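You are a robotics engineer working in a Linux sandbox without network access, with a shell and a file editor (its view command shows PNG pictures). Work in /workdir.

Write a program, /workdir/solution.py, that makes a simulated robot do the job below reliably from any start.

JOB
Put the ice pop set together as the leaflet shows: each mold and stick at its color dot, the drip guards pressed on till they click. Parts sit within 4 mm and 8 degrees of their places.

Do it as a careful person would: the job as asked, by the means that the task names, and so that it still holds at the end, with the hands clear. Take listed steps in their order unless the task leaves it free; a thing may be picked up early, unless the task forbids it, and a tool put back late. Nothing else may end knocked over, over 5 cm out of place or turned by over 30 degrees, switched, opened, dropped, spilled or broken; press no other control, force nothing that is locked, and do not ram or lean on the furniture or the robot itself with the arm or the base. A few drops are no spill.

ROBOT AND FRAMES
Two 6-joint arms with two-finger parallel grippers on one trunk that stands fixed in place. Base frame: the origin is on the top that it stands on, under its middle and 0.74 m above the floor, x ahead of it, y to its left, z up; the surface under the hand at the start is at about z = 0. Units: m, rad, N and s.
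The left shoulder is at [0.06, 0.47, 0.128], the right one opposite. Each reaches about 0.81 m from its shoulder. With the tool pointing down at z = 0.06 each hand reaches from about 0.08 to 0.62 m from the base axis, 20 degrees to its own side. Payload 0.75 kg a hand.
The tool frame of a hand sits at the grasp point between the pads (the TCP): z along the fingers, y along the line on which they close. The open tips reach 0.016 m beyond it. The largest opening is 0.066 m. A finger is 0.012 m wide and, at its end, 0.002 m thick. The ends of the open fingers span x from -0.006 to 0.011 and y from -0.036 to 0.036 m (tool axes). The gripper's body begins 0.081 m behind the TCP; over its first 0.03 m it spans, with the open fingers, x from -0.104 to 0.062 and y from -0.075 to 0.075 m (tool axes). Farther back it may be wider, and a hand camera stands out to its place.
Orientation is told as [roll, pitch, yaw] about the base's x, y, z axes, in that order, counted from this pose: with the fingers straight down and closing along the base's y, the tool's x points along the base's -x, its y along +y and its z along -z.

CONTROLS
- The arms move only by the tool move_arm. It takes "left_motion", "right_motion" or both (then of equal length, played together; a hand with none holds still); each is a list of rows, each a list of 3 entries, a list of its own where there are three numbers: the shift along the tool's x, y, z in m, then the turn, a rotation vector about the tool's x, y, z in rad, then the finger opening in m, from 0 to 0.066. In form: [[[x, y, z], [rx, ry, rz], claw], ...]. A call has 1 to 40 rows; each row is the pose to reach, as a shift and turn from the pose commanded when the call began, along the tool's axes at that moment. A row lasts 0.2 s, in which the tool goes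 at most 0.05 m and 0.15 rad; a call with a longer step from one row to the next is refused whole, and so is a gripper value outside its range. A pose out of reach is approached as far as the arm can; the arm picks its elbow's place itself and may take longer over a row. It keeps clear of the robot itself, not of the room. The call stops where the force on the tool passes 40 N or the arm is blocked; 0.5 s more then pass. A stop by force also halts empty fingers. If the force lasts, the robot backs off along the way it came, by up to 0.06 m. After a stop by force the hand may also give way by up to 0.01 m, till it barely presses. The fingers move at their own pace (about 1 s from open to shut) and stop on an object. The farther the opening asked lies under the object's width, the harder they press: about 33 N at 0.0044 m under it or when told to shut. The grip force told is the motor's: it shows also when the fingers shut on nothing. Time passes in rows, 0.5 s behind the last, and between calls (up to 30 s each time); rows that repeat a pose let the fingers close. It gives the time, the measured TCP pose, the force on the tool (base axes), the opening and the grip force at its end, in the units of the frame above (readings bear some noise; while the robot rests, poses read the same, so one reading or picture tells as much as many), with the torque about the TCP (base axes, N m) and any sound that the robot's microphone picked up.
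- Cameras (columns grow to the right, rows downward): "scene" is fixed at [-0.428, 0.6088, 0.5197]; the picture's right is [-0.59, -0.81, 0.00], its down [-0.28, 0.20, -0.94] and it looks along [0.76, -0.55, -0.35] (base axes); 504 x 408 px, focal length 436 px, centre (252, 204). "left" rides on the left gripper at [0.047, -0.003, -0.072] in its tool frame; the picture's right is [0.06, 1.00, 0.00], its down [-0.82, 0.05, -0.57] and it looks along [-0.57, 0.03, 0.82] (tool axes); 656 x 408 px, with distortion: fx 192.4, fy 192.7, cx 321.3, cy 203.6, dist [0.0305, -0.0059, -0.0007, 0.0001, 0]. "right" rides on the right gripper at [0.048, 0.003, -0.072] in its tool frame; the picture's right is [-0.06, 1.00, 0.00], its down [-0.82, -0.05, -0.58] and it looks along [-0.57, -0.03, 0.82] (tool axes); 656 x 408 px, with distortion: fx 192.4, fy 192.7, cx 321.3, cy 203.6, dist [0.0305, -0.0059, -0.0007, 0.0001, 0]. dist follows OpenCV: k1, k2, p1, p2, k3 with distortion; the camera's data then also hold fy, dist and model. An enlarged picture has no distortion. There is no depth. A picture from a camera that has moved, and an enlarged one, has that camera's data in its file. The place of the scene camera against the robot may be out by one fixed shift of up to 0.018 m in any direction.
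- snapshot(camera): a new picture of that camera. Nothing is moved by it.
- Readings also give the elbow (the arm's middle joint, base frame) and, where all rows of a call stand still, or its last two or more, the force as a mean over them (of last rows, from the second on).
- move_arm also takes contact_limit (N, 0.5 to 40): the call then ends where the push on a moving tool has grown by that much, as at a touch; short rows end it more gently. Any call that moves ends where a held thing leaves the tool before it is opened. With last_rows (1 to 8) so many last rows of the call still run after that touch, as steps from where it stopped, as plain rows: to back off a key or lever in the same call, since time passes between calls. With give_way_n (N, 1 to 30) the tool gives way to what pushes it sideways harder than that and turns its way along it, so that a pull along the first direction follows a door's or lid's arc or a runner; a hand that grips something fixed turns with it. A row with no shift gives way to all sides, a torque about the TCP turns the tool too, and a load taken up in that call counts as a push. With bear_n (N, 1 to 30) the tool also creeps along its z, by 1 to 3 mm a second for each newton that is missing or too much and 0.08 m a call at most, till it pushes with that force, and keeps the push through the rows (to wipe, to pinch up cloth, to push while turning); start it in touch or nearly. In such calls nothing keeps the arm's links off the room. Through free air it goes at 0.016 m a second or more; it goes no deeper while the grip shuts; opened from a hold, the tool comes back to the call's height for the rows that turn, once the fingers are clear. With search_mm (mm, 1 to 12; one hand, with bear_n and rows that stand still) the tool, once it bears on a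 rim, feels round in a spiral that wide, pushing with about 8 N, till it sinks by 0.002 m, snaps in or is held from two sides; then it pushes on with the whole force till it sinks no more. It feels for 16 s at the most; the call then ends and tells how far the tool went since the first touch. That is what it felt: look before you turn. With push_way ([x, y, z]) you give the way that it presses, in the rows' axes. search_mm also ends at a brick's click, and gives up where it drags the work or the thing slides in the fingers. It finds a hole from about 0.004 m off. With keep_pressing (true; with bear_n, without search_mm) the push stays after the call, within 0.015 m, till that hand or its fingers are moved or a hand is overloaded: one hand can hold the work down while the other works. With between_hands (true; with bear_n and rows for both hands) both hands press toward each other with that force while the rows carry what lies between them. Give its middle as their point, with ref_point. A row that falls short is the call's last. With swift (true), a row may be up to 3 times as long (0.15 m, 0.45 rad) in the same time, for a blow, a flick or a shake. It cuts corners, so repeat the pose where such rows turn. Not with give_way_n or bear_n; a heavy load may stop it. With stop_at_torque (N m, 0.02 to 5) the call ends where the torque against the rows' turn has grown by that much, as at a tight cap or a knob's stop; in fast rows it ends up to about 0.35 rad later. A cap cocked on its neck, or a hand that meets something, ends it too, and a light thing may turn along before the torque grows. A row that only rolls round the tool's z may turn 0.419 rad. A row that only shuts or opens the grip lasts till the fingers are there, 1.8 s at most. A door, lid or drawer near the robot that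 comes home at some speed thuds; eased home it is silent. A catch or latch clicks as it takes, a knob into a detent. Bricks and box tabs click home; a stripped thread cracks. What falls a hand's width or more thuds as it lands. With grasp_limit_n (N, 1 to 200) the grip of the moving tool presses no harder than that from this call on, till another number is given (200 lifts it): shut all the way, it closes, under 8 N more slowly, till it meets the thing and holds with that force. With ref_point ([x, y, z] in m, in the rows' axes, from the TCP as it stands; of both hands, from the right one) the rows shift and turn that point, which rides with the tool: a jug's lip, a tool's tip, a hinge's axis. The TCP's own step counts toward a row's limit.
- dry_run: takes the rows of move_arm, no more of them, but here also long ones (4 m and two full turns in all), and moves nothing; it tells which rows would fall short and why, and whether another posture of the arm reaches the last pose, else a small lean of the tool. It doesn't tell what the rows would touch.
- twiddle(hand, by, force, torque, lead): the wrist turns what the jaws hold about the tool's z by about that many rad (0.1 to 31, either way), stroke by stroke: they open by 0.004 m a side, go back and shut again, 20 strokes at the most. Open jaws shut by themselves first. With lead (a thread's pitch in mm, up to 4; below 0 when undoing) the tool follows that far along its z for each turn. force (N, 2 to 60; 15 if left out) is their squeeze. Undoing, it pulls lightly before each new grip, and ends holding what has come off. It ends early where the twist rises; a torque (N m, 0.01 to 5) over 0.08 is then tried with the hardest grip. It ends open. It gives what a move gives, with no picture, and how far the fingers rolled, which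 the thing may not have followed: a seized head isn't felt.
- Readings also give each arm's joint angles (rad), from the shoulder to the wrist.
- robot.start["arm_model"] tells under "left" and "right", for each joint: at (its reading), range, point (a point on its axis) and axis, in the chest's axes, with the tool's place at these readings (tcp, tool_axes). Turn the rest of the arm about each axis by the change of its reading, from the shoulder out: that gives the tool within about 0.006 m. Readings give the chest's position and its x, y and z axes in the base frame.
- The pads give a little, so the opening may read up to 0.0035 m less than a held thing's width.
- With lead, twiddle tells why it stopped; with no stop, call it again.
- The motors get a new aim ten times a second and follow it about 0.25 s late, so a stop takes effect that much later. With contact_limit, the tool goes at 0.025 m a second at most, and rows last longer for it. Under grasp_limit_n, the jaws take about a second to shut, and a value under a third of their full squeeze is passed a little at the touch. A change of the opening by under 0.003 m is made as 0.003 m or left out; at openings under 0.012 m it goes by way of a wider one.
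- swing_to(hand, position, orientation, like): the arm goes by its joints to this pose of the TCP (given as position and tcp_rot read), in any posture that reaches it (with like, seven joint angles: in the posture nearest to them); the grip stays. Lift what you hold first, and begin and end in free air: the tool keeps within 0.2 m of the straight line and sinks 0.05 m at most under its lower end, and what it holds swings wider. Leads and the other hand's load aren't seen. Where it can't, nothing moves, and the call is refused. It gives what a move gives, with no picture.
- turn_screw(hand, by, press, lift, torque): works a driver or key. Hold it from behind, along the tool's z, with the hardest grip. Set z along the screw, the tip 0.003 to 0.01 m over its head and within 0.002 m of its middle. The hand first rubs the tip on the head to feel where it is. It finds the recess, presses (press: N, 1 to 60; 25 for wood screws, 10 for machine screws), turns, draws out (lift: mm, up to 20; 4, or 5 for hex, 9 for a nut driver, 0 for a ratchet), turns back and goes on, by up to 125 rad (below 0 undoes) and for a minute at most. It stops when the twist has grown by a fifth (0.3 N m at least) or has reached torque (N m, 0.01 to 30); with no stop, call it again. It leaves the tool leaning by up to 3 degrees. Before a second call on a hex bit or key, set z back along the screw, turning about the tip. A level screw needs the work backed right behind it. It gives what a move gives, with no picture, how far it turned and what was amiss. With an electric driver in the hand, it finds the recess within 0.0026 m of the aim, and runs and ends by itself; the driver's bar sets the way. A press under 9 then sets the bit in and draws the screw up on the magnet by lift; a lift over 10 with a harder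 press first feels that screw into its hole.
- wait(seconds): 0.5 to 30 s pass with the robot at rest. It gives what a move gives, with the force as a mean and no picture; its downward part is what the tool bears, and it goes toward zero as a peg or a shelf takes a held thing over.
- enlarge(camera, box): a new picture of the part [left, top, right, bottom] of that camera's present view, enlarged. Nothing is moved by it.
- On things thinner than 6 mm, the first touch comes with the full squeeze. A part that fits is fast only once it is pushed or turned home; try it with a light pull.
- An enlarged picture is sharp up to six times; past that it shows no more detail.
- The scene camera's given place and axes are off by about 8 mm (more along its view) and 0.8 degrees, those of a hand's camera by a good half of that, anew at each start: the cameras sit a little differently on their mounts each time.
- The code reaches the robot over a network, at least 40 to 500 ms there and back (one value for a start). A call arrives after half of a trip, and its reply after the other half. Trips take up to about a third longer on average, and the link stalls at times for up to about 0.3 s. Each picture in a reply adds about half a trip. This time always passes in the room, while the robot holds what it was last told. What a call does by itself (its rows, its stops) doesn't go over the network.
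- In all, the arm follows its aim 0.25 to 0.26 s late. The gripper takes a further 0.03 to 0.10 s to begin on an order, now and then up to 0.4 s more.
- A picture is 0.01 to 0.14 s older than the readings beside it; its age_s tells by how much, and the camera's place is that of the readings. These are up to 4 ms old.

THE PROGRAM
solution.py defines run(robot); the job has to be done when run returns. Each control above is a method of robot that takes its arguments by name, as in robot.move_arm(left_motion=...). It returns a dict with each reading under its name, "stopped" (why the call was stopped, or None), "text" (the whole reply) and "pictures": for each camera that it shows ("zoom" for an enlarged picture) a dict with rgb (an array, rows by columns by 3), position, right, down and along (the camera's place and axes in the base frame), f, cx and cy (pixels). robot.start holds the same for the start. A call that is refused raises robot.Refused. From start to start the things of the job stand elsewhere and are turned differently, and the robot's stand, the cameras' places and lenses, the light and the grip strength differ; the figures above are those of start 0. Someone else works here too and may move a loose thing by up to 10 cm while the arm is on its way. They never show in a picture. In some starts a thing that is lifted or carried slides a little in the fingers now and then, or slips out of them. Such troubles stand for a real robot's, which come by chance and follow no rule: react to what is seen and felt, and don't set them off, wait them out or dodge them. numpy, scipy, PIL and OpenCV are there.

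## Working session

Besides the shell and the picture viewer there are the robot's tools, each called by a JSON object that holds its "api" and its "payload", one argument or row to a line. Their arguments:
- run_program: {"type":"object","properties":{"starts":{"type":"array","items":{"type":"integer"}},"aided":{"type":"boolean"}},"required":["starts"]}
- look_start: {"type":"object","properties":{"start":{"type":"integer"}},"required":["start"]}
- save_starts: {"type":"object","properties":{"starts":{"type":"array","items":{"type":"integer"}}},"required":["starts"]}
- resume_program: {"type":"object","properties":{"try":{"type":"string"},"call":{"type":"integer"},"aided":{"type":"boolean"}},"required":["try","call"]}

Start 0 reads:
clock: 0.0
left_position: [0.3965, 0.4706, 0.2961]
left_tcp_rot: [0.0, 0.01, 0.0]
left_wrist_force: [-0.7, 1.2, 0.3]
left_torque: [-0.02, 0.01, -0.03]
left_opening: 0.0659
left_grasp_force: 0.1
left_joint angles: [-0.002, -0.045, 0.0, 1.396, 0.0, 1.803, -0.003]
left_elbow: [0.1059, 0.47, 0.43]
right_position: [0.2706, -0.4052, 0.3007]
right_tcp_rot: [0.0, 0.007, 0.002]
right_wrist_force: [0.6, 0.2, -0.5]
right_torque: [0.0, -0.03, 0.05]
right_opening: 0.0659
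right_grasp_force: 0.1
right_joint angles: [0.297, -0.424, 0.0, 1.744, 0.002, 1.829, 0.295]
right_elbow: [-0.006, -0.49, 0.426]
chest position: [-0.0001, -0.0001, 0.1278]
chest axes: [[1.0, 0.0004, 0.0], [-0.0004, 1.0, 0.0], [0.0, 0.0, 1.0]]
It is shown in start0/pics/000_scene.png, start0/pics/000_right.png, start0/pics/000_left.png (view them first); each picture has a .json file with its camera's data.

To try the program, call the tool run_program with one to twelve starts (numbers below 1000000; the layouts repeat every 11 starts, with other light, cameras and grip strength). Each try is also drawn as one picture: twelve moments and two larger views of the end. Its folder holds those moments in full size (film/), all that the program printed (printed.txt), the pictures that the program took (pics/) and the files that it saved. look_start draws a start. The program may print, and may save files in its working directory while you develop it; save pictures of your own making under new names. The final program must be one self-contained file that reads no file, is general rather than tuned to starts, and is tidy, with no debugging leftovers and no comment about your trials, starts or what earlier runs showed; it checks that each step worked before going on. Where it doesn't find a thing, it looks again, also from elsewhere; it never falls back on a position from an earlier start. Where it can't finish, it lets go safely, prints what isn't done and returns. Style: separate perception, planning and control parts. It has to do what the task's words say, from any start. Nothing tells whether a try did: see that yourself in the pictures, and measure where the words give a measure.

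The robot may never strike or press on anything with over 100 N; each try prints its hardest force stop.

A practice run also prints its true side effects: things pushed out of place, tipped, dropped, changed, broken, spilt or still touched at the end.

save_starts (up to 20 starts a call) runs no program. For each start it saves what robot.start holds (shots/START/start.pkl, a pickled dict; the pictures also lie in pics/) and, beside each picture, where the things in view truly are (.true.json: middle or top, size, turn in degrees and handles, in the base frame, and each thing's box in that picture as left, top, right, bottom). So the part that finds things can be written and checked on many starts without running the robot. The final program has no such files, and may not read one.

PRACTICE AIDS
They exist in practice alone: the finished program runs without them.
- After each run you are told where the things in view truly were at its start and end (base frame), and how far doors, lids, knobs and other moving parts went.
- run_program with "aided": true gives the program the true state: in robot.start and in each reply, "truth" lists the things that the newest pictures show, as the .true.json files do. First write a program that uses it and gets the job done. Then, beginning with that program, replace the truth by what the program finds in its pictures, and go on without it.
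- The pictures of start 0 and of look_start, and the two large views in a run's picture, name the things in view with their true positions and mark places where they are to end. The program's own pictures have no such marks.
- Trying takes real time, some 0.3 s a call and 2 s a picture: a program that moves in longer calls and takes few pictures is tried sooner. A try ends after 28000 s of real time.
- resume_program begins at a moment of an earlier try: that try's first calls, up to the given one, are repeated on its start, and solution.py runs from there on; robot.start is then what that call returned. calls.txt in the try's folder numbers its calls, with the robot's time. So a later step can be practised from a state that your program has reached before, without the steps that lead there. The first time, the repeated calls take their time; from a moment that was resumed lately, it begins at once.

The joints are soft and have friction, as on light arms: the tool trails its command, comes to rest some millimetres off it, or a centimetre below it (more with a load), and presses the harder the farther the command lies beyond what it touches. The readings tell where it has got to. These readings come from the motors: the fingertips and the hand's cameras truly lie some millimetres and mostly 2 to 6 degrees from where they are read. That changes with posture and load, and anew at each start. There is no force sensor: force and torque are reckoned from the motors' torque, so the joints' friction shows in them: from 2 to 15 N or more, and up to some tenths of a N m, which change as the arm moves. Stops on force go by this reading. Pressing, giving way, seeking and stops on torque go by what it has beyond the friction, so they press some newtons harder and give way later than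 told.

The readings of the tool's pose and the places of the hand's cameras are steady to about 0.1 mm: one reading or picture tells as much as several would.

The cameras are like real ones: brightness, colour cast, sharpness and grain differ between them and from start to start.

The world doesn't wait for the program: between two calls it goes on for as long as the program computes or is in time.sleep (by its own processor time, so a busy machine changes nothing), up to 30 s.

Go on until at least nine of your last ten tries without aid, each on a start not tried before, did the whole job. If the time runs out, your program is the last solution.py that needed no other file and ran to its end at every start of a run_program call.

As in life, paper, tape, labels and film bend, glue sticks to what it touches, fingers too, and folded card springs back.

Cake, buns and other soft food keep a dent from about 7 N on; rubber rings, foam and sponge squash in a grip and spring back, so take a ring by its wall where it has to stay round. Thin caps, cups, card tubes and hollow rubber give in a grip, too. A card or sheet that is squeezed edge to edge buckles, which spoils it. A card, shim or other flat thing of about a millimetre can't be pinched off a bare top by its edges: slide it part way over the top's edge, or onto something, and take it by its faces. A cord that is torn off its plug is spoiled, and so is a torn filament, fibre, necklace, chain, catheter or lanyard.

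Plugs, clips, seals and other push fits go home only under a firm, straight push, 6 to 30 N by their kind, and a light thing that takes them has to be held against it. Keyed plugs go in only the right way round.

```bash
cd /workdir; ls -laR . | head -50; cat start0/pics/*.json; nproc; python3 -c "import cv2, scipy, numpy; print(cv2.__version__, scipy.__version__, numpy.__version__)"
```

```text
.:
total 16
drwxr-xr-x  4 agent agent 4096 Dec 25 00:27 .
drwxr-xr-x 22 root  root  4096 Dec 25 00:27 ..
drwxr-xr-x  2 agent agent 4096 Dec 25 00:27 pics
drwxr-xr-x  3 agent agent 4096 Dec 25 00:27 start0

./pics:
total 8
drwxr-xr-x 2 agent agent 4096 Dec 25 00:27 .
drwxr-xr-x 4 agent agent 4096 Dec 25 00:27 ..

./start0:
total 12
drwxr-xr-x 3 agent agent 4096 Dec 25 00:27 .
drwxr-xr-x 4 agent agent 4096 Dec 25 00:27 ..
drwxr-xr-x 2 agent agent 4096 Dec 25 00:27 pics

./start0/pics:
total 1104
drwxr-xr-x 2 agent agent   4096 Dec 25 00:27 .
drwxr-xr-x 3 agent agent   4096 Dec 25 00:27 ..
-rw-r--r-- 1 agent agent    277 Jan  1  1970 000_left.json
-rw-r--r-- 1 agent agent 329925 Jan  1  1970 000_left.png
-rw-r--r-- 1 agent agent    278 Jan  1  1970 000_right.json
-rw-r--r-- 1 agent agent 420148 Jan  1  1970 000_right.png
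-rw-r--r-- 1 agent agent    198 Jan  1  1970 000_scene.json
-rw-r--r-- 1 agent agent 353943 Jan  1  1970 000_scene.png
{"position": [0.3503, 0.4687, 0.3683], "right": [-0.0593, 0.9982, -0.0007], "down": [0.824, 0.0493, 0.5645], "along": [0.5635, 0.0329, -0.8255], "f": 192.4, "cx": 321.3, "cy": 203.6, "fy": 192.7, "dist": [0.0305, -0.0059, -0.0007, 0.0001, 0], "model": "radial", "age_s": 0.054}{"position": [0.223, -0.403, 0.3728], "right": [0.0585, 0.9983, -0.0011], "down": [0.8214, -0.0474, 0.5684], "along": [0.5675, -0.0342, -0.8227], "f": 192.4, "cx": 321.3, "cy": 203.6, "fy": 192.7, "dist": [0.0305, -0.0059, -0.0007, 0.0001, 0], "model": "radial", "age_s": 0.022}{"position": [-0.428, 0.6088, 0.5197], "right": [-0.5888, -0.8083, 0.0], "down": [-0.279, 0.2032, -0.9385], "along": [0.7586, -0.5527, -0.3451], "f": 435.8, "cx": 252.0, "cy": 204.0, "age_s": 0.032}2
4.12.0 1.16.1 2.3.5
```

View /workdir/start0/pics/000_scene.png

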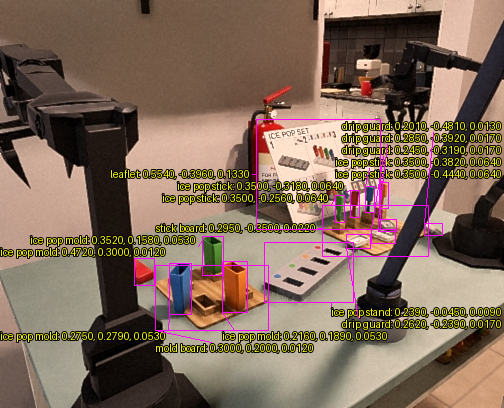

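View /workdir/start0/pics/000_right.png

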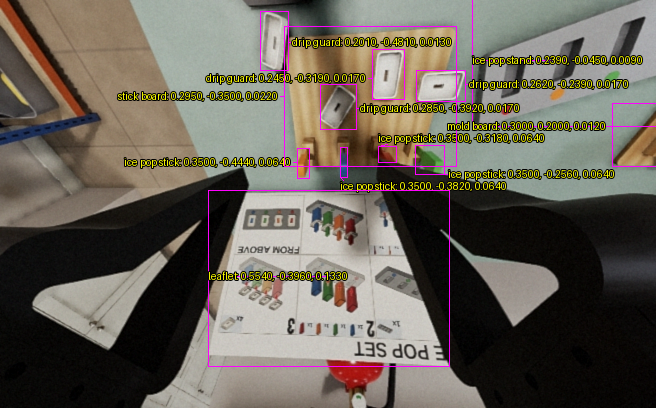

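View /workdir/start0/pics/000_left.png

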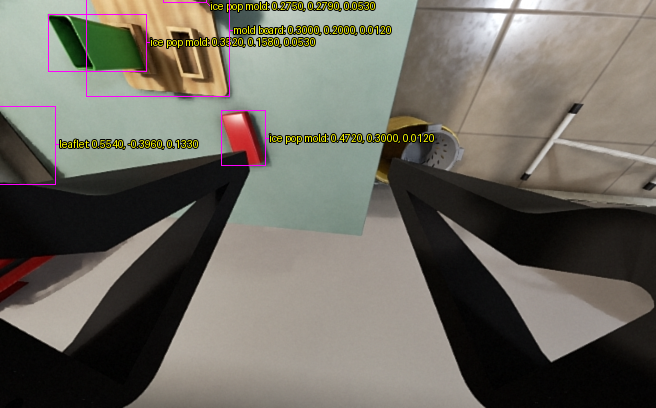

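{"api": "save_starts", "payload": {
  "starts": [0,1,2,3,4,5,6,7,8,9,10,11,12,13,14,15,16,17,18,19]
}}

```text
shots/0: start.pkl, pics/000_scene.true.json, pics/000_right.true.json, pics/000_left.true.json
shots/1: start.pkl, pics/000_scene.true.json, pics/000_right.true.json, pics/000_left.true.json
shots/2: start.pkl, pics/000_scene.true.json, pics/000_right.true.json, pics/000_left.true.json
shots/3: start.pkl, pics/000_scene.true.json, pics/000_right.true.json, pics/000_left.true.json
shots/4: start.pkl, pics/000_scene.true.json, pics/000_right.true.json, pics/000_left.true.json
shots/5: start.pkl, pics/000_scene.true.json, pics/000_right.true.json, pics/000_left.true.json
shots/6: start.pkl, pics/000_scene.true.json, pics/000_right.true.json, pics/000_left.true.json
shots/7: start.pkl, pics/000_scene.true.json, pics/000_right.true.json, pics/000_left.true.json
shots/8: start.pkl, pics/000_scene.true.json, pics/000_right.true.json, pics/000_left.true.json
shots/9: start.pkl, pics/000_scene.true.json, pics/000_right.true.json, pics/000_left.true.json
shots/10: start.pkl, pics/000_scene.true.json, pics/000_right.true.json, pics/000_left.true.json
shots/11: start.pkl, pics/000_scene.true.json, pics/000_right.true.json, pics/000_left.true.json
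shots/12: start.pkl, pics/000_scene.true.json, pics/000_right.true.json, pics/000_left.true.json
shots/13: start.pkl, pics/000_scene.true.json, pics/000_right.true.json, pics/000_left.true.json
shots/14: start.pkl, pics/000_scene.true.json, pics/000_right.true.json, pics/000_left.true.json
shots/15: start.pkl, pics/000_scene.true.json, pics/000_right.true.json, pics/000_left.true.json
shots/16: start.pkl, pics/000_scene.true.json, pics/000_right.true.json, pics/000_left.true.json
shots/17: start.pkl, pics/000_scene.true.json, pics/000_right.true.json, pics/000_left.true.json
shots/18: start.pkl, pics/000_scene.true.json, pics/000_right.true.json, pics/000_left.true.json
shots/19: start.pkl, pics/000_scene.true.json, pics/000_right.true.json, pics/000_left.true.json
```

```bash
cd /workdir; ls -R shots/0; cat shots/0/pics/000_scene.true.json; echo; python3 -c "
import pickle
d=pickle.load(open('shots/0/start.pkl','rb'))
for k,v in d.items():
    if k=='pictures':
        for c,p in v.items(): print(c,{a:(b.shape if hasattr(b,'shape') and b.ndim==3 else b) for a,b in p.items()})
    else: print(k,':',v)
"
```

```text
shots/0:
pics
start.pkl

shots/0/pics:
000_left.json
000_left.png
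000_left.true.json
000_right.json
000_right.png
000_right.true.json
000_scene.json
000_scene.png
000_scene.true.json
{"time_s": 0.0, "things": [{"name": "ice pop stand", "centre": [0.239, -0.045, 0.009], "size": [0.26, 0.1, 0.018], "yaw": 107.0, "tilt": 0, "foot_top_z": [0.0, 0.019], "box": [264, 242, 353, 302]}, {"name": "ice pop mold", "centre": [0.472, 0.3, 0.012], "size": [0.028, 0.05, 0.09], "yaw": -170.0, "tilt": 88, "foot_top_z": [-0.003, 0.028], "box": [134, 258, 154, 285]}, {"name": "ice pop stick", "centre": [0.35, -0.318, 0.064], "size": [0.01, 0.022, 0.112], "yaw": -90.0, "tilt": 1, "foot_top_z": [0.008, 0.12], "box": [350, 190, 359, 217]}, {"name": "ice pop mold", "centre": [0.216, 0.189, 0.053], "size": [0.028, 0.05, 0.09], "yaw": 94.0, "tilt": 0, "foot_top_z": [0.008, 0.098], "box": [222, 261, 247, 312]}, {"name": "ice pop stick", "centre": [0.35, -0.444, 0.064], "size": [0.01, 0.022, 0.112], "yaw": -90.0, "tilt": 1, "foot_top_z": [0.008, 0.12], "box": [379, 182, 388, 208]}, {"name": "ice pop mold", "centre": [0.352, 0.158, 0.053], "size": [0.028, 0.05, 0.09], "yaw": -90.0, "tilt": 0, "foot_top_z": [0.008, 0.098], "box": [202, 236, 223, 275]}, {"name": "ice pop stick", "centre": [0.35, -0.256, 0.064], "size": [0.01, 0.022, 0.112], "yaw": -90.0, "tilt": 1, "foot_top_z": [0.008, 0.12], "box": [335, 195, 344, 222]}, {"name": "ice pop mold", "centre": [0.275, 0.279, 0.053], "size": [0.028, 0.05, 0.09], "yaw": -139.0, "tilt": 0, "foot_top_z": [0.008, 0.098], "box": [169, 263, 191, 314]}, {"name": "ice pop stick", "centre": [0.35, -0.382, 0.064], "size": [0.01, 0.022, 0.112], "yaw": -90.0, "tilt": 1, "foot_top_z": [0.008, 0.12], "box": [365, 186, 374, 212]}, {"name": "drip guard", "centre": [0.262, -0.239, 0.017], "size": [0.036, 0.058, 0.018], "yaw": -179.0, "tilt":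 0, "foot_top_z": [0.008, 0.026], "box": [346, 234, 370, 248]}, {"name": "drip guard", "centre": [0.245, -0.319, 0.017], "size": [0.036, 0.058, 0.018], "yaw": -90.0, "tilt": 0, "foot_top_z": [0.008, 0.026], "box": [371, 229, 395, 243]}, {"name": "drip guard", "centre": [0.285, -0.392, 0.017], "size": [0.036, 0.058, 0.018], "yaw": -124.0, "tilt": 0, "foot_top_z": [0.008, 0.026], "box": [378, 219, 396, 231]}, {"name": "drip guard", "centre": [0.201, -0.481, 0.013], "size": [0.036, 0.058, 0.018], "yaw": -109.0, "tilt": 35, "foot_top_z": [-0.005, 0.03], "box": [424, 223, 442, 235]}, {"name": "stick board", "centre": [0.295, -0.35, 0.022], "size": [0.24, 0.2, 0.043], "yaw": -90.0, "tilt": 0, "foot_top_z": [0.0, 0.043], "box": [322, 205, 428, 256]}, {"name": "leaflet", "centre": [0.554, -0.396, 0.133], "size": [0.42, 0.193, 0.265], "yaw": -89.0, "tilt": 0, "foot_top_z": [0.0, 0.265], "box": [256, 119, 380, 229]}, {"name": "mold board", "centre": [0.3, 0.2, 0.012], "size": [0.17, 0.21, 0.024], "yaw": -90.0, "tilt": 0, "foot_top_z": [0.0, 0.024], "box": [155, 265, 268, 330]}]}
stopped : None
text : clock: 0.0
left_position: [0.3965, 0.4706, 0.2961]
left_tcp_rot: [0.0, 0.01, 0.0]
left_wrist_force: [-0.7, 1.2, 0.3]
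left_torque: [-0.02, 0.01, -0.03]
left_opening: 0.0659
left_grasp_force: 0.1
left_joint angles: [-0.002, -0.045, 0.0, 1.396, 0.0, 1.803, -0.003]
left_elbow: [0.1059, 0.47, 0.43]
right_position: [0.2706, -0.4052, 0.3007]
right_tcp_rot: [0.0, 0.007, 0.002]
right_wrist_force: [0.6, 0.2, -0.5]
right_torque: [0.0, -0.03, 0.05]
right_opening: 0.0659
right_grasp_force: 0.1
right_joint angles: [0.297, -0.424, 0.0, 1.744, 0.002, 1.829, 0.295]
right_elbow: [-0.006, -0.49, 0.426]
chest position: [-0.0001, -0.0001, 0.1278]
chest axes: [[1.0, 0.0004, 0.0], [-0.0004, 1.0, 0.0], [0.0, 0.0, 1.0]]
clock : 0.0
left_position : [0.3965, 0.4706, 0.2961]
left_tcp_rot : [0.0, 0.01, 0.0]
left_wrist_force : [-0.7, 1.2, 0.3]
left_torque : [-0.02, 0.01, -0.03]
left_opening : 0.0659
left_grasp_force : 0.1
left_joint angles : [-0.002, -0.045, 0.0, 1.396, 0.0, 1.803, -0.003]
left_elbow : [0.1059, 0.47, 0.43]
right_position : [0.2706, -0.4052, 0.3007]
right_tcp_rot : [0.0, 0.007, 0.002]
right_wrist_force : [0.6, 0.2, -0.5]
right_torque : [0.0, -0.03, 0.05]
right_opening : 0.0659
right_grasp_force : 0.1
right_joint angles : [0.297, -0.424, 0.0, 1.744, 0.002, 1.829, 0.295]
right_elbow : [-0.006, -0.49, 0.426]
chest position : [-0.0001, -0.0001, 0.1278]
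chest axes : [[1.0, 0.0004, 0.0], [-0.0004, 1.0, 0.0], [0.0, 0.0, 1.0]]
scene {'position': array([-0.428 ,  0.6088,  0.5197]), 'right': array([-0.5888, -0.8083,  0.    ]), 'down': array([-0.279 ,  0.2032, -0.9385]), 'along': array([ 0.7586, -0.5527, -0.3451]), 'f': 435.8, 'cx': 252.0, 'cy': 204.0, 'age_s': 0.032, 'rgb': (408, 504, 3)}
right {'position': array([ 0.223 , -0.403 ,  0.3728]), 'right': array([ 0.0585,  0.9983, -0.0011]), 'down': array([ 0.8214, -0.0474,  0.5684]), 'along': array([ 0.5675, -0.0342, -0.8227]), 'f': 192.4, 'cx': 321.3, 'cy': 203.6, 'fy': 192.7, 'dist': array([ 0.0305, -0.0059, -0.0007,  0.0001,  0.    ]), 'model': 'radial', 'age_s': 0.022, 'rgb': (408, 656, 3)}
left {'position': array([0.3503, 0.4687, 0.3683]), 'right': array([-5.930e-02,  9.982e-01, -7.000e-04]), 'down': array([0.824 , 0.0493, 0.5645]), 'along': array([ 0.5635,  0.0329, -0.8255]), 'f': 192.4, 'cx': 321.3, 'cy': 203.6, 'fy': 192.7, 'dist': array([ 0.0305, -0.0059, -0.0007,  0.0001,  0.    ]), 'model': 'radial', 'age_s': 0.054, 'rgb': (408, 656, 3)}
arm_model : {'left': {'at': [-0.00175, -0.04468, 0.0, 1.39609, 0.0007, 1.80223, -0.00297], 'range': [[-3.05433, 3.05433], [-1.81514, 1.22173], [0.0, 0.0], [0.03491, 3.10669], [-3.05433, 3.05433], [-1.8326, 2.19911], [-3.05433, 3.05433]], 'point': [[0.06, 0.47, -0.048], [0.06, 0.47, 0.0], [0.06, 0.47, 0.0], [0.1061, 0.4701, 0.3024], [0.3013, 0.4704, 0.3459], [0.3989, 0.4706, 0.3677], [0.3976, 0.4705, 0.263]], 'axis': [[0.0, 0.0, -1.0], [-0.0018, 1.0, 0.0], [0.0, 0.0, 0.0], [-0.0018, 1.0, 0.0], [-0.976, -0.0017, -0.2177], [-0.0016, 1.0, -0.0006], [0.012, 0.0007, 0.9999]], 'slides': [False, False, False, False, False, False, False], 'tcp': [0.3966, 0.4705, 0.168], 'tool_axes': [[-0.9999, 0.0006, 0.0112], [0.0006, 1.0, -0.0007], [-0.0112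, -0.0007, -0.9999]]}, 'right': {'at': [0.2974, -0.42412, 0.0, 1.74393, 0.00209, 1.82876, 0.29548], 'range': [[-3.05433, 3.05433], [-1.81514, 1.22173], [0.0, 0.0], [0.03491, 3.10669], [-3.05433, 3.05433], [-1.8326, 2.19911], [-3.05433, 3.05433]], 'point': [[0.06, -0.47, -0.048], [0.06, -0.47, 0.0], [0.06, -0.47, 0.0], [-0.0062, -0.4903, 0.298], [0.1791, -0.4335, 0.3476], [0.2717, -0.4051, 0.3725], [0.2709, -0.4051, 0.2677]], 'axis': [[0.0, 0.0, 1.0], [-0.293, 0.9561, 0.0], [0.0, 0.0, 0.0], [-0.293, 0.9561, 0.0], [0.9261, 0.2838, 0.2484], [-0.2935, 0.956, 0.002], [-0.0072, -0.0002, -1.0]], 'slides': [False, False, False, False, False, False, False], 'tcp': [0.2703, -0.4052, 0.1727], 'tool_axes': [[-1.0, -0.0016, 0.0064], [-0.0016, 1.0, -0.0002], [-0.0064, -0.0002, -1.0]]}}
```

```bash
cd /workdir; cat > summ.py <<'E'
import json,sys,pickle
for s in range(0,20):
    T={}
    for c in ['scene','left','right']:
        for t in json.load(open(f'shots/{s}/pics/000_{c}.true.json'))['things']:
            T[(t['name'],tuple(t['centre']))]=t
    d=pickle.load(open(f'shots/{s}/start.pkl','rb'))
    print('== start',s, 'L',d['left_position'],'R',d['right_position'],'scene',d['pictures']['scene']['position'], d['chest position'])
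    if s>=13: continue
    for k in sorted(T):
        t=T[k]; print('  ',t['name'],t['centre'],t['size'],t['yaw'],t['tilt'],t['foot_top_z'])
E
python3 summ.py
```

```text
== start 0 L [0.3965, 0.4706, 0.2961] R [0.2706, -0.4052, 0.3007] scene [-0.428   0.6088  0.5197] [-0.0001, -0.0001, 0.1278]
   drip guard [0.201, -0.481, 0.013] [0.036, 0.058, 0.018] -109.0 35 [-0.005, 0.03]
   drip guard [0.245, -0.319, 0.017] [0.036, 0.058, 0.018] -90.0 0 [0.008, 0.026]
   drip guard [0.262, -0.239, 0.017] [0.036, 0.058, 0.018] -179.0 0 [0.008, 0.026]
   drip guard [0.285, -0.392, 0.017] [0.036, 0.058, 0.018] -124.0 0 [0.008, 0.026]
   ice pop mold [0.216, 0.189, 0.053] [0.028, 0.05, 0.09] 94.0 0 [0.008, 0.098]
   ice pop mold [0.275, 0.279, 0.053] [0.028, 0.05, 0.09] -139.0 0 [0.008, 0.098]
   ice pop mold [0.352, 0.158, 0.053] [0.028, 0.05, 0.09] -90.0 0 [0.008, 0.098]
   ice pop mold [0.472, 0.3, 0.012] [0.028, 0.05, 0.09] -170.0 88 [-0.003, 0.028]
   ice pop stand [0.239, -0.045, 0.009] [0.26, 0.1, 0.018] 107.0 0 [0.0, 0.019]
   ice pop stick [0.35, -0.444, 0.064] [0.01, 0.022, 0.112] -90.0 1 [0.008, 0.12]
   ice pop stick [0.35, -0.382, 0.064] [0.01, 0.022, 0.112] -90.0 1 [0.008, 0.12]
   ice pop stick [0.35, -0.318, 0.064] [0.01, 0.022, 0.112] -90.0 1 [0.008, 0.12]
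   ice pop stick [0.35, -0.256, 0.064] [0.01, 0.022, 0.112] -90.0 1 [0.008, 0.12]
   leaflet [0.554, -0.396, 0.133] [0.42, 0.193, 0.265] -89.0 0 [0.0, 0.265]
   mold board [0.3, 0.2, 0.012] [0.17, 0.21, 0.024] -90.0 0 [0.0, 0.024]
   stick board [0.295, -0.35, 0.022] [0.24, 0.2, 0.043] -90.0 0 [0.0, 0.043]
== start 1 L [0.2905, -0.0056, 0.2163] R [0.3478, -0.386, 0.3209] scene [ 0.1823 -1.0881  0.3631] [-0.0, -0.0001, 0.128]
   drip guard [0.215, -0.46, 0.017] [0.036, 0.058, 0.018] -64.0 0 [0.008, 0.026]
   drip guard [0.25, -0.377, 0.017] [0.036, 0.058, 0.018] -91.0 0 [0.008, 0.026]
   drip guard [0.251, -0.315, 0.017] [0.036, 0.058, 0.018] -91.0 0 [0.008, 0.026]
   drip guard [0.252, -0.253, 0.017] [0.036, 0.058, 0.018] -91.0 0 [0.008, 0.026]
   ice pop mold [0.123, 0.218, 0.012] [0.028, 0.05, 0.09] 12.0 88 [-0.003, 0.028]
   ice pop mold [0.128, 0.093, 0.012] [0.028, 0.05, 0.09] -162.0 88 [-0.003, 0.028]
   ice pop mold [0.304, 0.122, 0.053] [0.028, 0.05, 0.09] 87.0 0 [0.008, 0.098]
   ice pop mold [0.367, 0.343, 0.012] [0.028, 0.05, 0.09] -92.0 88 [-0.003, 0.028]
   ice pop stand [0.22, -0.049, 0.009] [0.26, 0.1, 0.018] 155.0 0 [0.0, 0.019]
   ice pop stick [0.354, -0.442, 0.064] [0.01, 0.022, 0.112] -91.0 1 [0.008, 0.12]
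   ice pop stick [0.355, -0.38, 0.064] [0.01, 0.022, 0.112] -91.0 1 [0.008, 0.12]
   ice pop stick [0.356, -0.315, 0.064] [0.01, 0.022, 0.112] -91.0 1 [0.008, 0.12]
   ice pop stick [0.357, -0.253, 0.064] [0.01, 0.022, 0.112] -91.0 1 [0.008, 0.12]
   leaflet [0.578, -0.444, 0.133] [0.42, 0.193, 0.265] -89.0 0 [0.0, 0.265]
   mold board [0.295, 0.197, 0.012] [0.17, 0.21, 0.024] -88.0 0 [0.0, 0.024]
   stick board [0.3, -0.347, 0.022] [0.24, 0.2, 0.043] -91.0 0 [0.0, 0.043]
== start 2 L [0.3955, 0.4698, 0.2039] R [0.3513, -0.4452, 0.3071] scene [-0.4762  0.5985  0.5754] [0.0001, -0.0001, 0.1281]
   drip guard [0.217, -0.388, 0.017] [0.036, 0.058, 0.018] 167.0 0 [0.008, 0.026]
   drip guard [0.23, -0.47, 0.015] [0.036, 0.058, 0.018] -121.0 22 [-0.004, 0.034]
   drip guard [0.262, -0.313, 0.017] [0.036, 0.058, 0.018] -92.0 0 [0.008, 0.026]
   drip guard [0.305, -0.218, 0.015] [0.036, 0.058, 0.018] -174.0 18 [-0.003, 0.033]
   ice pop mold [0.257, 0.151, 0.053] [0.028, 0.05, 0.09] -86.0 0 [0.008, 0.098]
   ice pop mold [0.301, 0.271, 0.053] [0.028, 0.05, 0.09] -178.0 0 [0.008, 0.098]
   ice pop mold [0.361, 0.069, 0.012] [0.028, 0.05, 0.09] -91.0 88 [-0.003, 0.028]
   ice pop mold [0.402, 0.286, 0.053] [0.028, 0.05, 0.09] -115.0 0 [0.008, 0.098]
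   ice pop stand [0.212, -0.047, 0.009] [0.26, 0.1, 0.018] 18.0 0 [0.0, 0.019]
   ice pop stick [0.362, -0.442, 0.064] [0.01, 0.022, 0.112] -92.0 1 [0.008, 0.12]
   ice pop stick [0.365, -0.38, 0.064] [0.01, 0.022, 0.112] -92.0 1 [0.008, 0.12]
   ice pop stick [0.367, -0.316, 0.064] [0.01, 0.022, 0.112] -92.0 1 [0.008, 0.12]
   ice pop stick [0.37, -0.254, 0.064] [0.01, 0.022, 0.112] -92.0 1 [0.008, 0.12]
   leaflet [0.576, -0.462, 0.133] [0.42, 0.193, 0.265] -87.0 0 [0.0, 0.265]
   mold board [0.305, 0.197, 0.012] [0.17, 0.21, 0.024] -86.0 0 [0.0, 0.024]
   stick board [0.311, -0.346, 0.022] [0.24, 0.2, 0.043] -92.0 0 [0.0, 0.043]
== start 3 L [0.3533, 0.0341, 0.2212] R [0.3067, -0.2849, 0.3199] scene [ 0.0535 -0.9876  0.4913] [0.0001, -0.0, 0.1281]
   drip guard [0.211, -0.407, 0.012] [0.036, 0.058, 0.018] -166.0 31 [-0.005, 0.03]
   drip guard [0.244, -0.2, 0.017] [0.036, 0.058, 0.018] -82.0 0 [0.008, 0.026]
   drip guard [0.253, -0.261, 0.017] [0.036, 0.058, 0.018] -82.0 0 [0.008, 0.026]
   drip guard [0.262, -0.322, 0.017] [0.036, 0.058, 0.018] -82.0 0 [0.008, 0.026]
   ice pop mold [0.203, 0.2, 0.053] [0.028, 0.05, 0.09] 169.0 0 [0.008, 0.098]
   ice pop mold [0.285, 0.332, 0.053] [0.028, 0.05, 0.09] 71.0 0 [0.008, 0.098]
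   ice pop mold [0.352, 0.292, 0.053] [0.028, 0.05, 0.09] -90.0 0 [0.008, 0.098]
   ice pop mold [0.401, 0.183, 0.053] [0.028, 0.05, 0.09] 142.0 0 [0.008, 0.098]
   ice pop stand [0.226, -0.001, 0.009] [0.26, 0.1, 0.018] -164.0 0 [0.0, 0.019]
   ice pop stick [0.348, -0.184, 0.064] [0.01, 0.022, 0.112] -82.0 1 [0.008, 0.12]
   ice pop stick [0.357, -0.245, 0.064] [0.01, 0.022, 0.112] -82.0 1 [0.008, 0.12]
   ice pop stick [0.366, -0.309, 0.064] [0.01, 0.022, 0.112] -82.0 1 [0.008, 0.12]
   ice pop stick [0.374, -0.37, 0.064] [0.01, 0.022, 0.112] -82.0 1 [0.008, 0.12]
   leaflet [0.566, -0.409, 0.133] [0.42, 0.193, 0.265] -94.0 0 [0.0, 0.265]
   mold board [0.3, 0.25, 0.012] [0.17, 0.21, 0.024] -90.0 0 [0.0, 0.024]
   stick board [0.307, -0.285, 0.022] [0.24, 0.2, 0.043] -82.0 0 [0.0, 0.043]
== start 4 L [0.3957, 0.471, 0.2044] R [0.2692, -0.3565, 0.3492] scene [ 0.043  -1.0513  0.4312] [-0.0, -0.0001, 0.1279]
   drip guard [0.234, -0.375, 0.017] [0.036, 0.058, 0.018] 102.0 0 [0.008, 0.026]
   drip guard [0.245, -0.443, 0.017] [0.036, 0.058, 0.018] -90.0 0 [0.008, 0.026]
   drip guard [0.245, -0.319, 0.017] [0.036, 0.058, 0.018] -90.0 0 [0.008, 0.026]
   drip guard [0.245, -0.257, 0.017] [0.036, 0.058, 0.018] -90.0 0 [0.008, 0.026]
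   ice pop mold [0.192, 0.205, 0.053] [0.028, 0.05, 0.09] -90.0 0 [0.008, 0.098]
   ice pop mold [0.238, 0.081, 0.026] [0.028, 0.05, 0.09] 106.0 68 [-0.004, 0.056]
   ice pop mold [0.272, 0.276, 0.053] [0.028, 0.05, 0.09] -153.0 0 [0.008, 0.098]
   ice pop mold [0.344, 0.153, 0.053] [0.028, 0.05, 0.09] -82.0 0 [0.008, 0.098]
   ice pop stand [0.269, -0.061, 0.009] [0.26, 0.1, 0.018] 106.0 0 [0.0, 0.019]
   ice pop stick [0.35, -0.444, 0.064] [0.01, 0.022, 0.112] -90.0 1 [0.008, 0.12]
   ice pop stick [0.35, -0.382, 0.064] [0.01, 0.022, 0.112] -90.0 1 [0.008, 0.12]
   ice pop stick [0.35, -0.318, 0.064] [0.01, 0.022, 0.112] -90.0 1 [0.008, 0.12]
   ice pop stick [0.35, -0.256, 0.064] [0.01, 0.022, 0.112] -90.0 1 [0.008, 0.12]
   leaflet [0.57, -0.455, 0.133] [0.42, 0.193, 0.265] -87.0 0 [0.0, 0.265]
   mold board [0.279, 0.221, 0.012] [0.17, 0.21, 0.024] -76.0 0 [0.0, 0.024]
   stick board [0.295, -0.35, 0.022] [0.24, 0.2, 0.043] -90.0 0 [0.0, 0.043]
== start 5 L [0.3955, 0.4697, 0.2041] R [0.2782, -0.3131, 0.3288] scene [-0.258  -1.242   0.6045] [-0.0001, -0.0001, 0.128]
   drip guard [0.195, -0.466, 0.013] [0.036, 0.058, 0.018] -3.0 31 [-0.005, 0.03]
   drip guard [0.255, -0.375, 0.017] [0.036, 0.058, 0.018] -90.0 0 [0.008, 0.026]
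   drip guard [0.255, -0.313, 0.017] [0.036, 0.058, 0.018] -90.0 0 [0.008, 0.026]
   drip guard [0.255, -0.251, 0.017] [0.036, 0.058, 0.018] -90.0 0 [0.008, 0.026]
   ice pop mold [0.197, 0.13, 0.053] [0.028, 0.05, 0.09] 179.0 0 [0.008, 0.098]
   ice pop mold [0.234, 0.208, 0.053] [0.028, 0.05, 0.09] -104.0 0 [0.008, 0.098]
   ice pop mold [0.321, 0.042, 0.012] [0.028, 0.05, 0.09] -86.0 88 [-0.003, 0.028]
   ice pop mold [0.38, 0.284, 0.053] [0.028, 0.05, 0.09] 110.0 0 [0.008, 0.098]
   ice pop stand [0.215, -0.132, 0.009] [0.26, 0.1, 0.018] 178.0 0 [0.0, 0.019]
   ice pop stick [0.36, -0.376, 0.064] [0.01, 0.022, 0.112] -90.0 1 [0.008, 0.12]
   ice pop stick [0.36, -0.311, 0.064] [0.01, 0.022, 0.112] -90.0 1 [0.008, 0.12]
   ice pop stick [0.36, -0.249, 0.064] [0.01, 0.022, 0.112] -90.0 1 [0.008, 0.12]
   ice pop stick [0.361, -0.438, 0.064] [0.01, 0.022, 0.112] -90.0 1 [0.008, 0.12]
   leaflet [0.548, -0.417, 0.133] [0.42, 0.193, 0.265] -95.0 0 [0.0, 0.265]
   mold board [0.3, 0.2, 0.012] [0.17, 0.21, 0.024] -90.0 0 [0.0, 0.024]
   stick board [0.305, -0.344, 0.022] [0.24, 0.2, 0.043] -90.0 0 [0.0, 0.043]
== start 6 L [0.2919, 0.4119, 0.2053] R [0.3958, -0.4699, 0.2046] scene [-0.7019  0.0388  0.5237] [0.0, 0.0, 0.1281]
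   drip guard [0.206, -0.225, 0.017] [0.036, 0.058, 0.018] -169.0 0 [0.008, 0.026]
   drip guard [0.279, -0.259, 0.017] [0.036, 0.058, 0.018] -49.0 0 [0.008, 0.026]
   drip guard [0.319, -0.306, 0.017] [0.036, 0.058, 0.018] -49.0 0 [0.008, 0.026]
   drip guard [0.36, -0.353, 0.017] [0.036, 0.058, 0.018] -49.0 0 [0.008, 0.026]
   ice pop mold [-0.137, 0.127, 0.053] [0.028, 0.05, 0.09] -44.0 0 [0.008, 0.098]
   ice pop mold [-0.118, 0.321, 0.012] [0.028, 0.05, 0.09] -56.0 88 [-0.003, 0.028]
   ice pop mold [0.05, 0.048, 0.023] [0.028, 0.05, 0.09] 46.0 88 [-0.003, 0.05]
   ice pop mold [0.126, 0.137, 0.012] [0.028, 0.05, 0.09] -24.0 88 [-0.003, 0.028]
   ice pop stand [0.098, -0.107, 0.009] [0.26, 0.1, 0.018] -119.0 0 [0.0, 0.019]
   ice pop stick [0.318, -0.143, 0.064] [0.01, 0.022, 0.112] -49.0 1 [0.008, 0.12]
   ice pop stick [0.358, -0.19, 0.064] [0.01, 0.022, 0.112] -49.0 1 [0.008, 0.12]
   ice pop stick [0.4, -0.239, 0.064] [0.01, 0.022, 0.112] -49.0 1 [0.008, 0.12]
   ice pop stick [0.44, -0.286, 0.064] [0.01, 0.022, 0.112] -49.0 1 [0.008, 0.12]
   leaflet [0.549, -0.099, 0.133] [0.42, 0.193, 0.265] -48.0 0 [0.0, 0.265]
   stick board [0.337, -0.25, 0.022] [0.24, 0.2, 0.043] -49.0 0 [0.0, 0.043]
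== start 7 L [0.2905, 0.0006, 0.2217] R [0.3698, -0.3917, 0.3117] scene [ 0.1051 -0.9775  0.5428] [0.0, 0.0, 0.128]
   drip guard [0.194, -0.377, 0.014] [0.036, 0.058, 0.018] -35.0 19 [-0.004, 0.033]
   drip guard [0.223, -0.31, 0.017] [0.036, 0.058, 0.018] -89.0 0 [0.008, 0.026]
   drip guard [0.261, -0.24, 0.017] [0.036, 0.058, 0.018] -94.0 0 [0.008, 0.026]
   drip guard [0.283, -0.448, 0.017] [0.036, 0.058, 0.018] -86.0 0 [0.008, 0.026]
   ice pop mold [0.207, 0.27, 0.053] [0.028, 0.05, 0.09] -45.0 0 [0.008, 0.098]
   ice pop mold [0.246, 0.204, 0.053] [0.028, 0.05, 0.09] 65.0 0 [0.008, 0.098]
   ice pop mold [0.268, 0.36, 0.012] [0.028, 0.05, 0.09] -58.0 88 [-0.003, 0.028]
   ice pop mold [0.356, 0.124, 0.053] [0.028, 0.05, 0.09] 99.0 0 [0.008, 0.098]
   ice pop stand [0.214, -0.045, 0.009] [0.26, 0.1, 0.018] 88.0 0 [0.0, 0.019]
   ice pop stick [0.354, -0.434, 0.064] [0.01, 0.022, 0.112] -94.0 1 [0.008, 0.12]
   ice pop stick [0.358, -0.372, 0.064] [0.01, 0.022, 0.112] -94.0 1 [0.008, 0.12]
   ice pop stick [0.362, -0.307, 0.064] [0.01, 0.022, 0.112] -94.0 1 [0.008, 0.12]
   ice pop stick [0.366, -0.246, 0.064] [0.01, 0.022, 0.112] -94.0 1 [0.008, 0.12]
   leaflet [0.574, -0.399, 0.133] [0.42, 0.193, 0.265] -90.0 0 [0.0, 0.265]
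   mold board [0.3, 0.2, 0.012] [0.17, 0.21, 0.024] -90.0 0 [0.0, 0.024]
   stick board [0.305, -0.336, 0.022] [0.24, 0.2, 0.043] -94.0 0 [0.0, 0.043]
== start 8 L [0.2902, -0.0008, 0.2214] R [0.3085, -0.39, 0.3453] scene [-0.6564  0.8958  0.4082] [0.0, -0.0002, 0.128]
   drip guard [0.222, -0.45, 0.017] [0.036, 0.058, 0.018] 74.0 0 [0.008, 0.026]
   drip guard [0.244, -0.322, 0.017] [0.036, 0.058, 0.018] -86.0 0 [0.008, 0.026]
   drip guard [0.248, -0.383, 0.017] [0.036, 0.058, 0.018] -86.0 0 [0.008, 0.026]
   drip guard [0.288, -0.217, 0.012] [0.036, 0.058, 0.018] 95.0 27 [-0.004, 0.028]
   ice pop mold [0.204, 0.142, 0.053] [0.028, 0.05, 0.09] 62.0 0 [0.008, 0.098]
   ice pop mold [0.268, 0.29, 0.053] [0.028, 0.05, 0.09] -97.0 0 [0.008, 0.098]
   ice pop mold [0.346, 0.037, 0.023] [0.028, 0.05, 0.09] -14.0 88 [-0.003, 0.05]
   ice pop mold [0.401, 0.336, 0.012] [0.028, 0.05, 0.09] 71.0 88 [-0.003, 0.028]
   ice pop stand [0.225, -0.063, 0.009] [0.26, 0.1, 0.018] -2.0 0 [0.0, 0.019]
   ice pop stick [0.344, -0.251, 0.064] [0.01, 0.022, 0.112] -86.0 1 [0.008, 0.12]
   ice pop stick [0.348, -0.313, 0.064] [0.01, 0.022, 0.112] -86.0 1 [0.008, 0.12]
   ice pop stick [0.353, -0.377, 0.064] [0.01, 0.022, 0.112] -86.0 1 [0.008, 0.12]
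   ice pop stick [0.358, -0.439, 0.064] [0.01, 0.022, 0.112] -86.0 1 [0.008, 0.12]
   leaflet [0.546, -0.445, 0.133] [0.42, 0.193, 0.265] -92.0 0 [0.0, 0.265]
   mold board [0.315, 0.203, 0.012] [0.17, 0.21, 0.024] -97.0 0 [0.0, 0.024]
   stick board [0.296, -0.349, 0.022] [0.24, 0.2, 0.043] -86.0 0 [0.0, 0.043]
== start 9 L [0.396, 0.4707, 0.2045] R [0.2892, -0.3857, 0.346] scene [ 0.1131 -1.0195  0.4135] [-0.0, -0.0001, 0.128]
   drip guard [0.194, -0.25, 0.014] [0.036, 0.058, 0.018] 91.0 16 [-0.003, 0.031]
   drip guard [0.223, -0.38, 0.017] [0.036, 0.058, 0.018] -86.0 0 [0.008, 0.026]
   drip guard [0.24, -0.463, 0.017] [0.036, 0.058, 0.018] -11.0 0 [0.008, 0.026]
   drip guard [0.25, -0.314, 0.017] [0.036, 0.058, 0.018] -93.0 0 [0.008, 0.026]
   ice pop mold [0.25, 0.117, 0.053] [0.028, 0.05, 0.09] -89.0 0 [0.008, 0.098]
   ice pop mold [0.301, 0.362, 0.023] [0.028, 0.05, 0.09] -3.0 88 [-0.003, 0.05]
   ice pop mold [0.358, 0.046, 0.012] [0.028, 0.05, 0.09] 86.0 88 [-0.003, 0.028]
   ice pop mold [0.477, 0.217, 0.023] [0.028, 0.05, 0.09] -84.0 88 [-0.003, 0.05]
   ice pop stand [0.216, -0.113, 0.009] [0.26, 0.1, 0.018] 162.0 0 [0.0, 0.019]
   ice pop stick [0.347, -0.446, 0.064] [0.01, 0.022, 0.112] -93.0 1 [0.008, 0.12]
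   ice pop stick [0.351, -0.384, 0.064] [0.01, 0.022, 0.112] -93.0 1 [0.008, 0.12]
   ice pop stick [0.355, -0.319, 0.064] [0.01, 0.022, 0.112] -93.0 1 [0.008, 0.12]
   ice pop stick [0.359, -0.258, 0.064] [0.01, 0.022, 0.112] -93.0 1 [0.008, 0.12]
   leaflet [0.546, -0.428, 0.133] [0.42, 0.193, 0.265] -92.0 0 [0.0, 0.265]
   mold board [0.3, 0.2, 0.012] [0.17, 0.21, 0.024] -90.0 0 [0.0, 0.024]
   stick board [0.298, -0.348, 0.022] [0.24, 0.2, 0.043] -93.0 0 [0.0, 0.043]
== start 10 L [0.3967, 0.4706, 0.2919] R [0.2566, -0.3739, 0.2979] scene [ 0.1241 -0.9945  0.5558] [-0.0002, 0.0001, 0.1281]
   drip guard [0.2, -0.463, 0.017] [0.036, 0.058, 0.018] 109.0 0 [0.008, 0.026]
   drip guard [0.206, -0.253, 0.017] [0.036, 0.058, 0.018] -90.0 0 [0.008, 0.026]
   drip guard [0.244, -0.391, 0.017] [0.036, 0.058, 0.018] -90.0 0 [0.008, 0.026]
   drip guard [0.244, -0.329, 0.017] [0.036, 0.058, 0.018] -90.0 0 [0.008, 0.026]
   ice pop mold [0.127, 0.19, 0.012] [0.028, 0.05, 0.09] -10.0 88 [-0.003, 0.028]
   ice pop mold [0.183, 0.345, 0.012] [0.028, 0.05, 0.09] 101.0 88 [-0.003, 0.028]
   ice pop mold [0.314, 0.271, 0.053] [0.028, 0.05, 0.09] -85.0 0 [0.008, 0.098]
   ice pop mold [0.325, 0.043, 0.023] [0.028, 0.05, 0.09] -138.0 78 [-0.004, 0.049]
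   ice pop stand [0.215, -0.088, 0.009] [0.26, 0.1, 0.018] -143.0 0 [0.0, 0.019]
   ice pop stick [0.349, -0.455, 0.064] [0.01, 0.022, 0.112] -90.0 1 [0.008, 0.12]
   ice pop stick [0.349, -0.393, 0.064] [0.01, 0.022, 0.112] -90.0 1 [0.008, 0.12]
   ice pop stick [0.349, -0.328, 0.064] [0.01, 0.022, 0.112] -90.0 1 [0.008, 0.12]
   ice pop stick [0.349, -0.266, 0.064] [0.01, 0.022, 0.112] -90.0 1 [0.008, 0.12]
   leaflet [0.541, -0.405, 0.133] [0.42, 0.193, 0.265] -83.0 0 [0.0, 0.265]
   mold board [0.3, 0.2, 0.012] [0.17, 0.21, 0.024] -90.0 0 [0.0, 0.024]
   stick board [0.294, -0.36, 0.022] [0.24, 0.2, 0.043] -90.0 0 [0.0, 0.043]
== start 11 L [0.3953, 0.4708, 0.2046] R [0.3104, -0.3883, 0.3341] scene [-0.0415 -0.9352  0.4956] [-0.0001, 0.0001, 0.1281]
   drip guard [0.201, -0.481, 0.013] [0.036, 0.058, 0.018] -109.0 35 [-0.005, 0.03]
   drip guard [0.245, -0.319, 0.017] [0.036, 0.058, 0.018] -90.0 0 [0.008, 0.026]
   drip guard [0.262, -0.239, 0.017] [0.036, 0.058, 0.018] -179.0 0 [0.008, 0.026]
   drip guard [0.285, -0.392, 0.017] [0.036, 0.058, 0.018] -124.0 0 [0.008, 0.026]
   ice pop mold [0.216, 0.189, 0.053] [0.028, 0.05, 0.09] 94.0 0 [0.008, 0.098]
   ice pop mold [0.275, 0.279, 0.053] [0.028, 0.05, 0.09] -139.0 0 [0.008, 0.098]
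   ice pop mold [0.352, 0.158, 0.053] [0.028, 0.05, 0.09] -90.0 0 [0.008, 0.098]
   ice pop mold [0.472, 0.3, 0.012] [0.028, 0.05, 0.09] -170.0 88 [-0.003, 0.028]
   ice pop stand [0.239, -0.045, 0.009] [0.26, 0.1, 0.018] 107.0 0 [0.0, 0.019]
   ice pop stick [0.35, -0.444, 0.064] [0.01, 0.022, 0.112] -90.0 1 [0.008, 0.12]
   ice pop stick [0.35, -0.382, 0.064] [0.01, 0.022, 0.112] -90.0 1 [0.008, 0.12]
   ice pop stick [0.35, -0.318, 0.064] [0.01, 0.022, 0.112] -90.0 1 [0.008, 0.12]
   ice pop stick [0.35, -0.256, 0.064] [0.01, 0.022, 0.112] -90.0 1 [0.008, 0.12]
   leaflet [0.554, -0.396, 0.133] [0.42, 0.193, 0.265] -89.0 0 [0.0, 0.265]
   mold board [0.3, 0.2, 0.012] [0.17, 0.21, 0.024] -90.0 0 [0.0, 0.024]
   stick board [0.295, -0.35, 0.022] [0.24, 0.2, 0.043] -90.0 0 [0.0, 0.043]
== start 12 L [0.3956, 0.4696, 0.2047] R [0.3263, -0.3679, 0.3336] scene [-0.6727  0.8665  0.727 ] [0.0001, 0.0001, 0.1281]
   drip guard [0.215, -0.46, 0.017] [0.036, 0.058, 0.018] -64.0 0 [0.008, 0.026]
   drip guard [0.25, -0.377, 0.017] [0.036, 0.058, 0.018] -91.0 0 [0.008, 0.026]
   drip guard [0.251, -0.315, 0.017] [0.036, 0.058, 0.018] -91.0 0 [0.008, 0.026]
   drip guard [0.252, -0.253, 0.017] [0.036, 0.058, 0.018] -91.0 0 [0.008, 0.026]
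   ice pop mold [0.123, 0.218, 0.012] [0.028, 0.05, 0.09] 12.0 88 [-0.003, 0.028]
   ice pop mold [0.128, 0.093, 0.012] [0.028, 0.05, 0.09] -162.0 88 [-0.003, 0.028]
   ice pop mold [0.304, 0.122, 0.053] [0.028, 0.05, 0.09] 87.0 0 [0.008, 0.098]
   ice pop mold [0.367, 0.343, 0.012] [0.028, 0.05, 0.09] -92.0 88 [-0.003, 0.028]
   ice pop stand [0.22, -0.049, 0.009] [0.26, 0.1, 0.018] 155.0 0 [0.0, 0.019]
   ice pop stick [0.354, -0.442, 0.064] [0.01, 0.022, 0.112] -91.0 1 [0.008, 0.12]
   ice pop stick [0.355, -0.38, 0.064] [0.01, 0.022, 0.112] -91.0 1 [0.008, 0.12]
   ice pop stick [0.356, -0.315, 0.064] [0.01, 0.022, 0.112] -91.0 1 [0.008, 0.12]
   ice pop stick [0.357, -0.253, 0.064] [0.01, 0.022, 0.112] -91.0 1 [0.008, 0.12]
   leaflet [0.578, -0.444, 0.133] [0.42, 0.193, 0.265] -89.0 0 [0.0, 0.265]
   mold board [0.295, 0.197, 0.012] [0.17, 0.21, 0.024] -88.0 0 [0.0, 0.024]
   stick board [0.3, -0.347, 0.022] [0.24, 0.2, 0.043] -91.0 0 [0.0, 0.043]
== start 13 L [0.3959, 0.4697, 0.2486] R [0.2942, -0.3317, 0.2543] scene [-0.5075  0.6163  0.472 ] [0.0001, 0.0001, 0.1279]
== start 14 L [0.396, 0.4702, 0.2513] R [0.327, -0.31, 0.2563] scene [-0.3467 -1.6733  0.4898] [0.0002, -0.0, 0.1279]
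== start 15 L [0.3957, 0.471, 0.2043] R [0.3235, -0.3823, 0.3063] scene [-0.002  -1.3533  0.6338] [-0.0001, -0.0001, 0.1281]
== start 16 L [0.3962, 0.4695, 0.2506] R [0.3189, -0.3714, 0.2557] scene [-0.4312  0.7179  0.3414] [-0.0001, -0.0, 0.1281]
== start 17 L [0.292, 0.4122, 0.2054] R [0.3958, -0.4697, 0.2042] scene [-1.4008  0.3797  0.6609] [-0.0, -0.0001, 0.128]
== start 18 L [0.3959, 0.4696, 0.2047] R [0.2918, -0.2995, 0.3331] scene [ 0.0086 -0.9687  0.5144] [-0.0001, -0.0001, 0.1279]
== start 19 L [0.3962, 0.4698, 0.2482] R [0.3486, -0.4144, 0.2524] scene [-0.3863 -1.2214  0.6146] [-0.0001, -0.0002, 0.128]
```

```bash
cd /workdir; python3 -c "
from PIL import Image
ims=[Image.open(f'shots/{s}/pics/000_scene.png') for s in range(12)]
W,H=ims[0].size
M=Image.new('RGB',(W*4,H*3))
for i,im in enumerate(ims): M.paste(im,((i%4)*W,(i//4)*H))
M.save('pics/m_scene.png')
"
```

```text
(no output)
```

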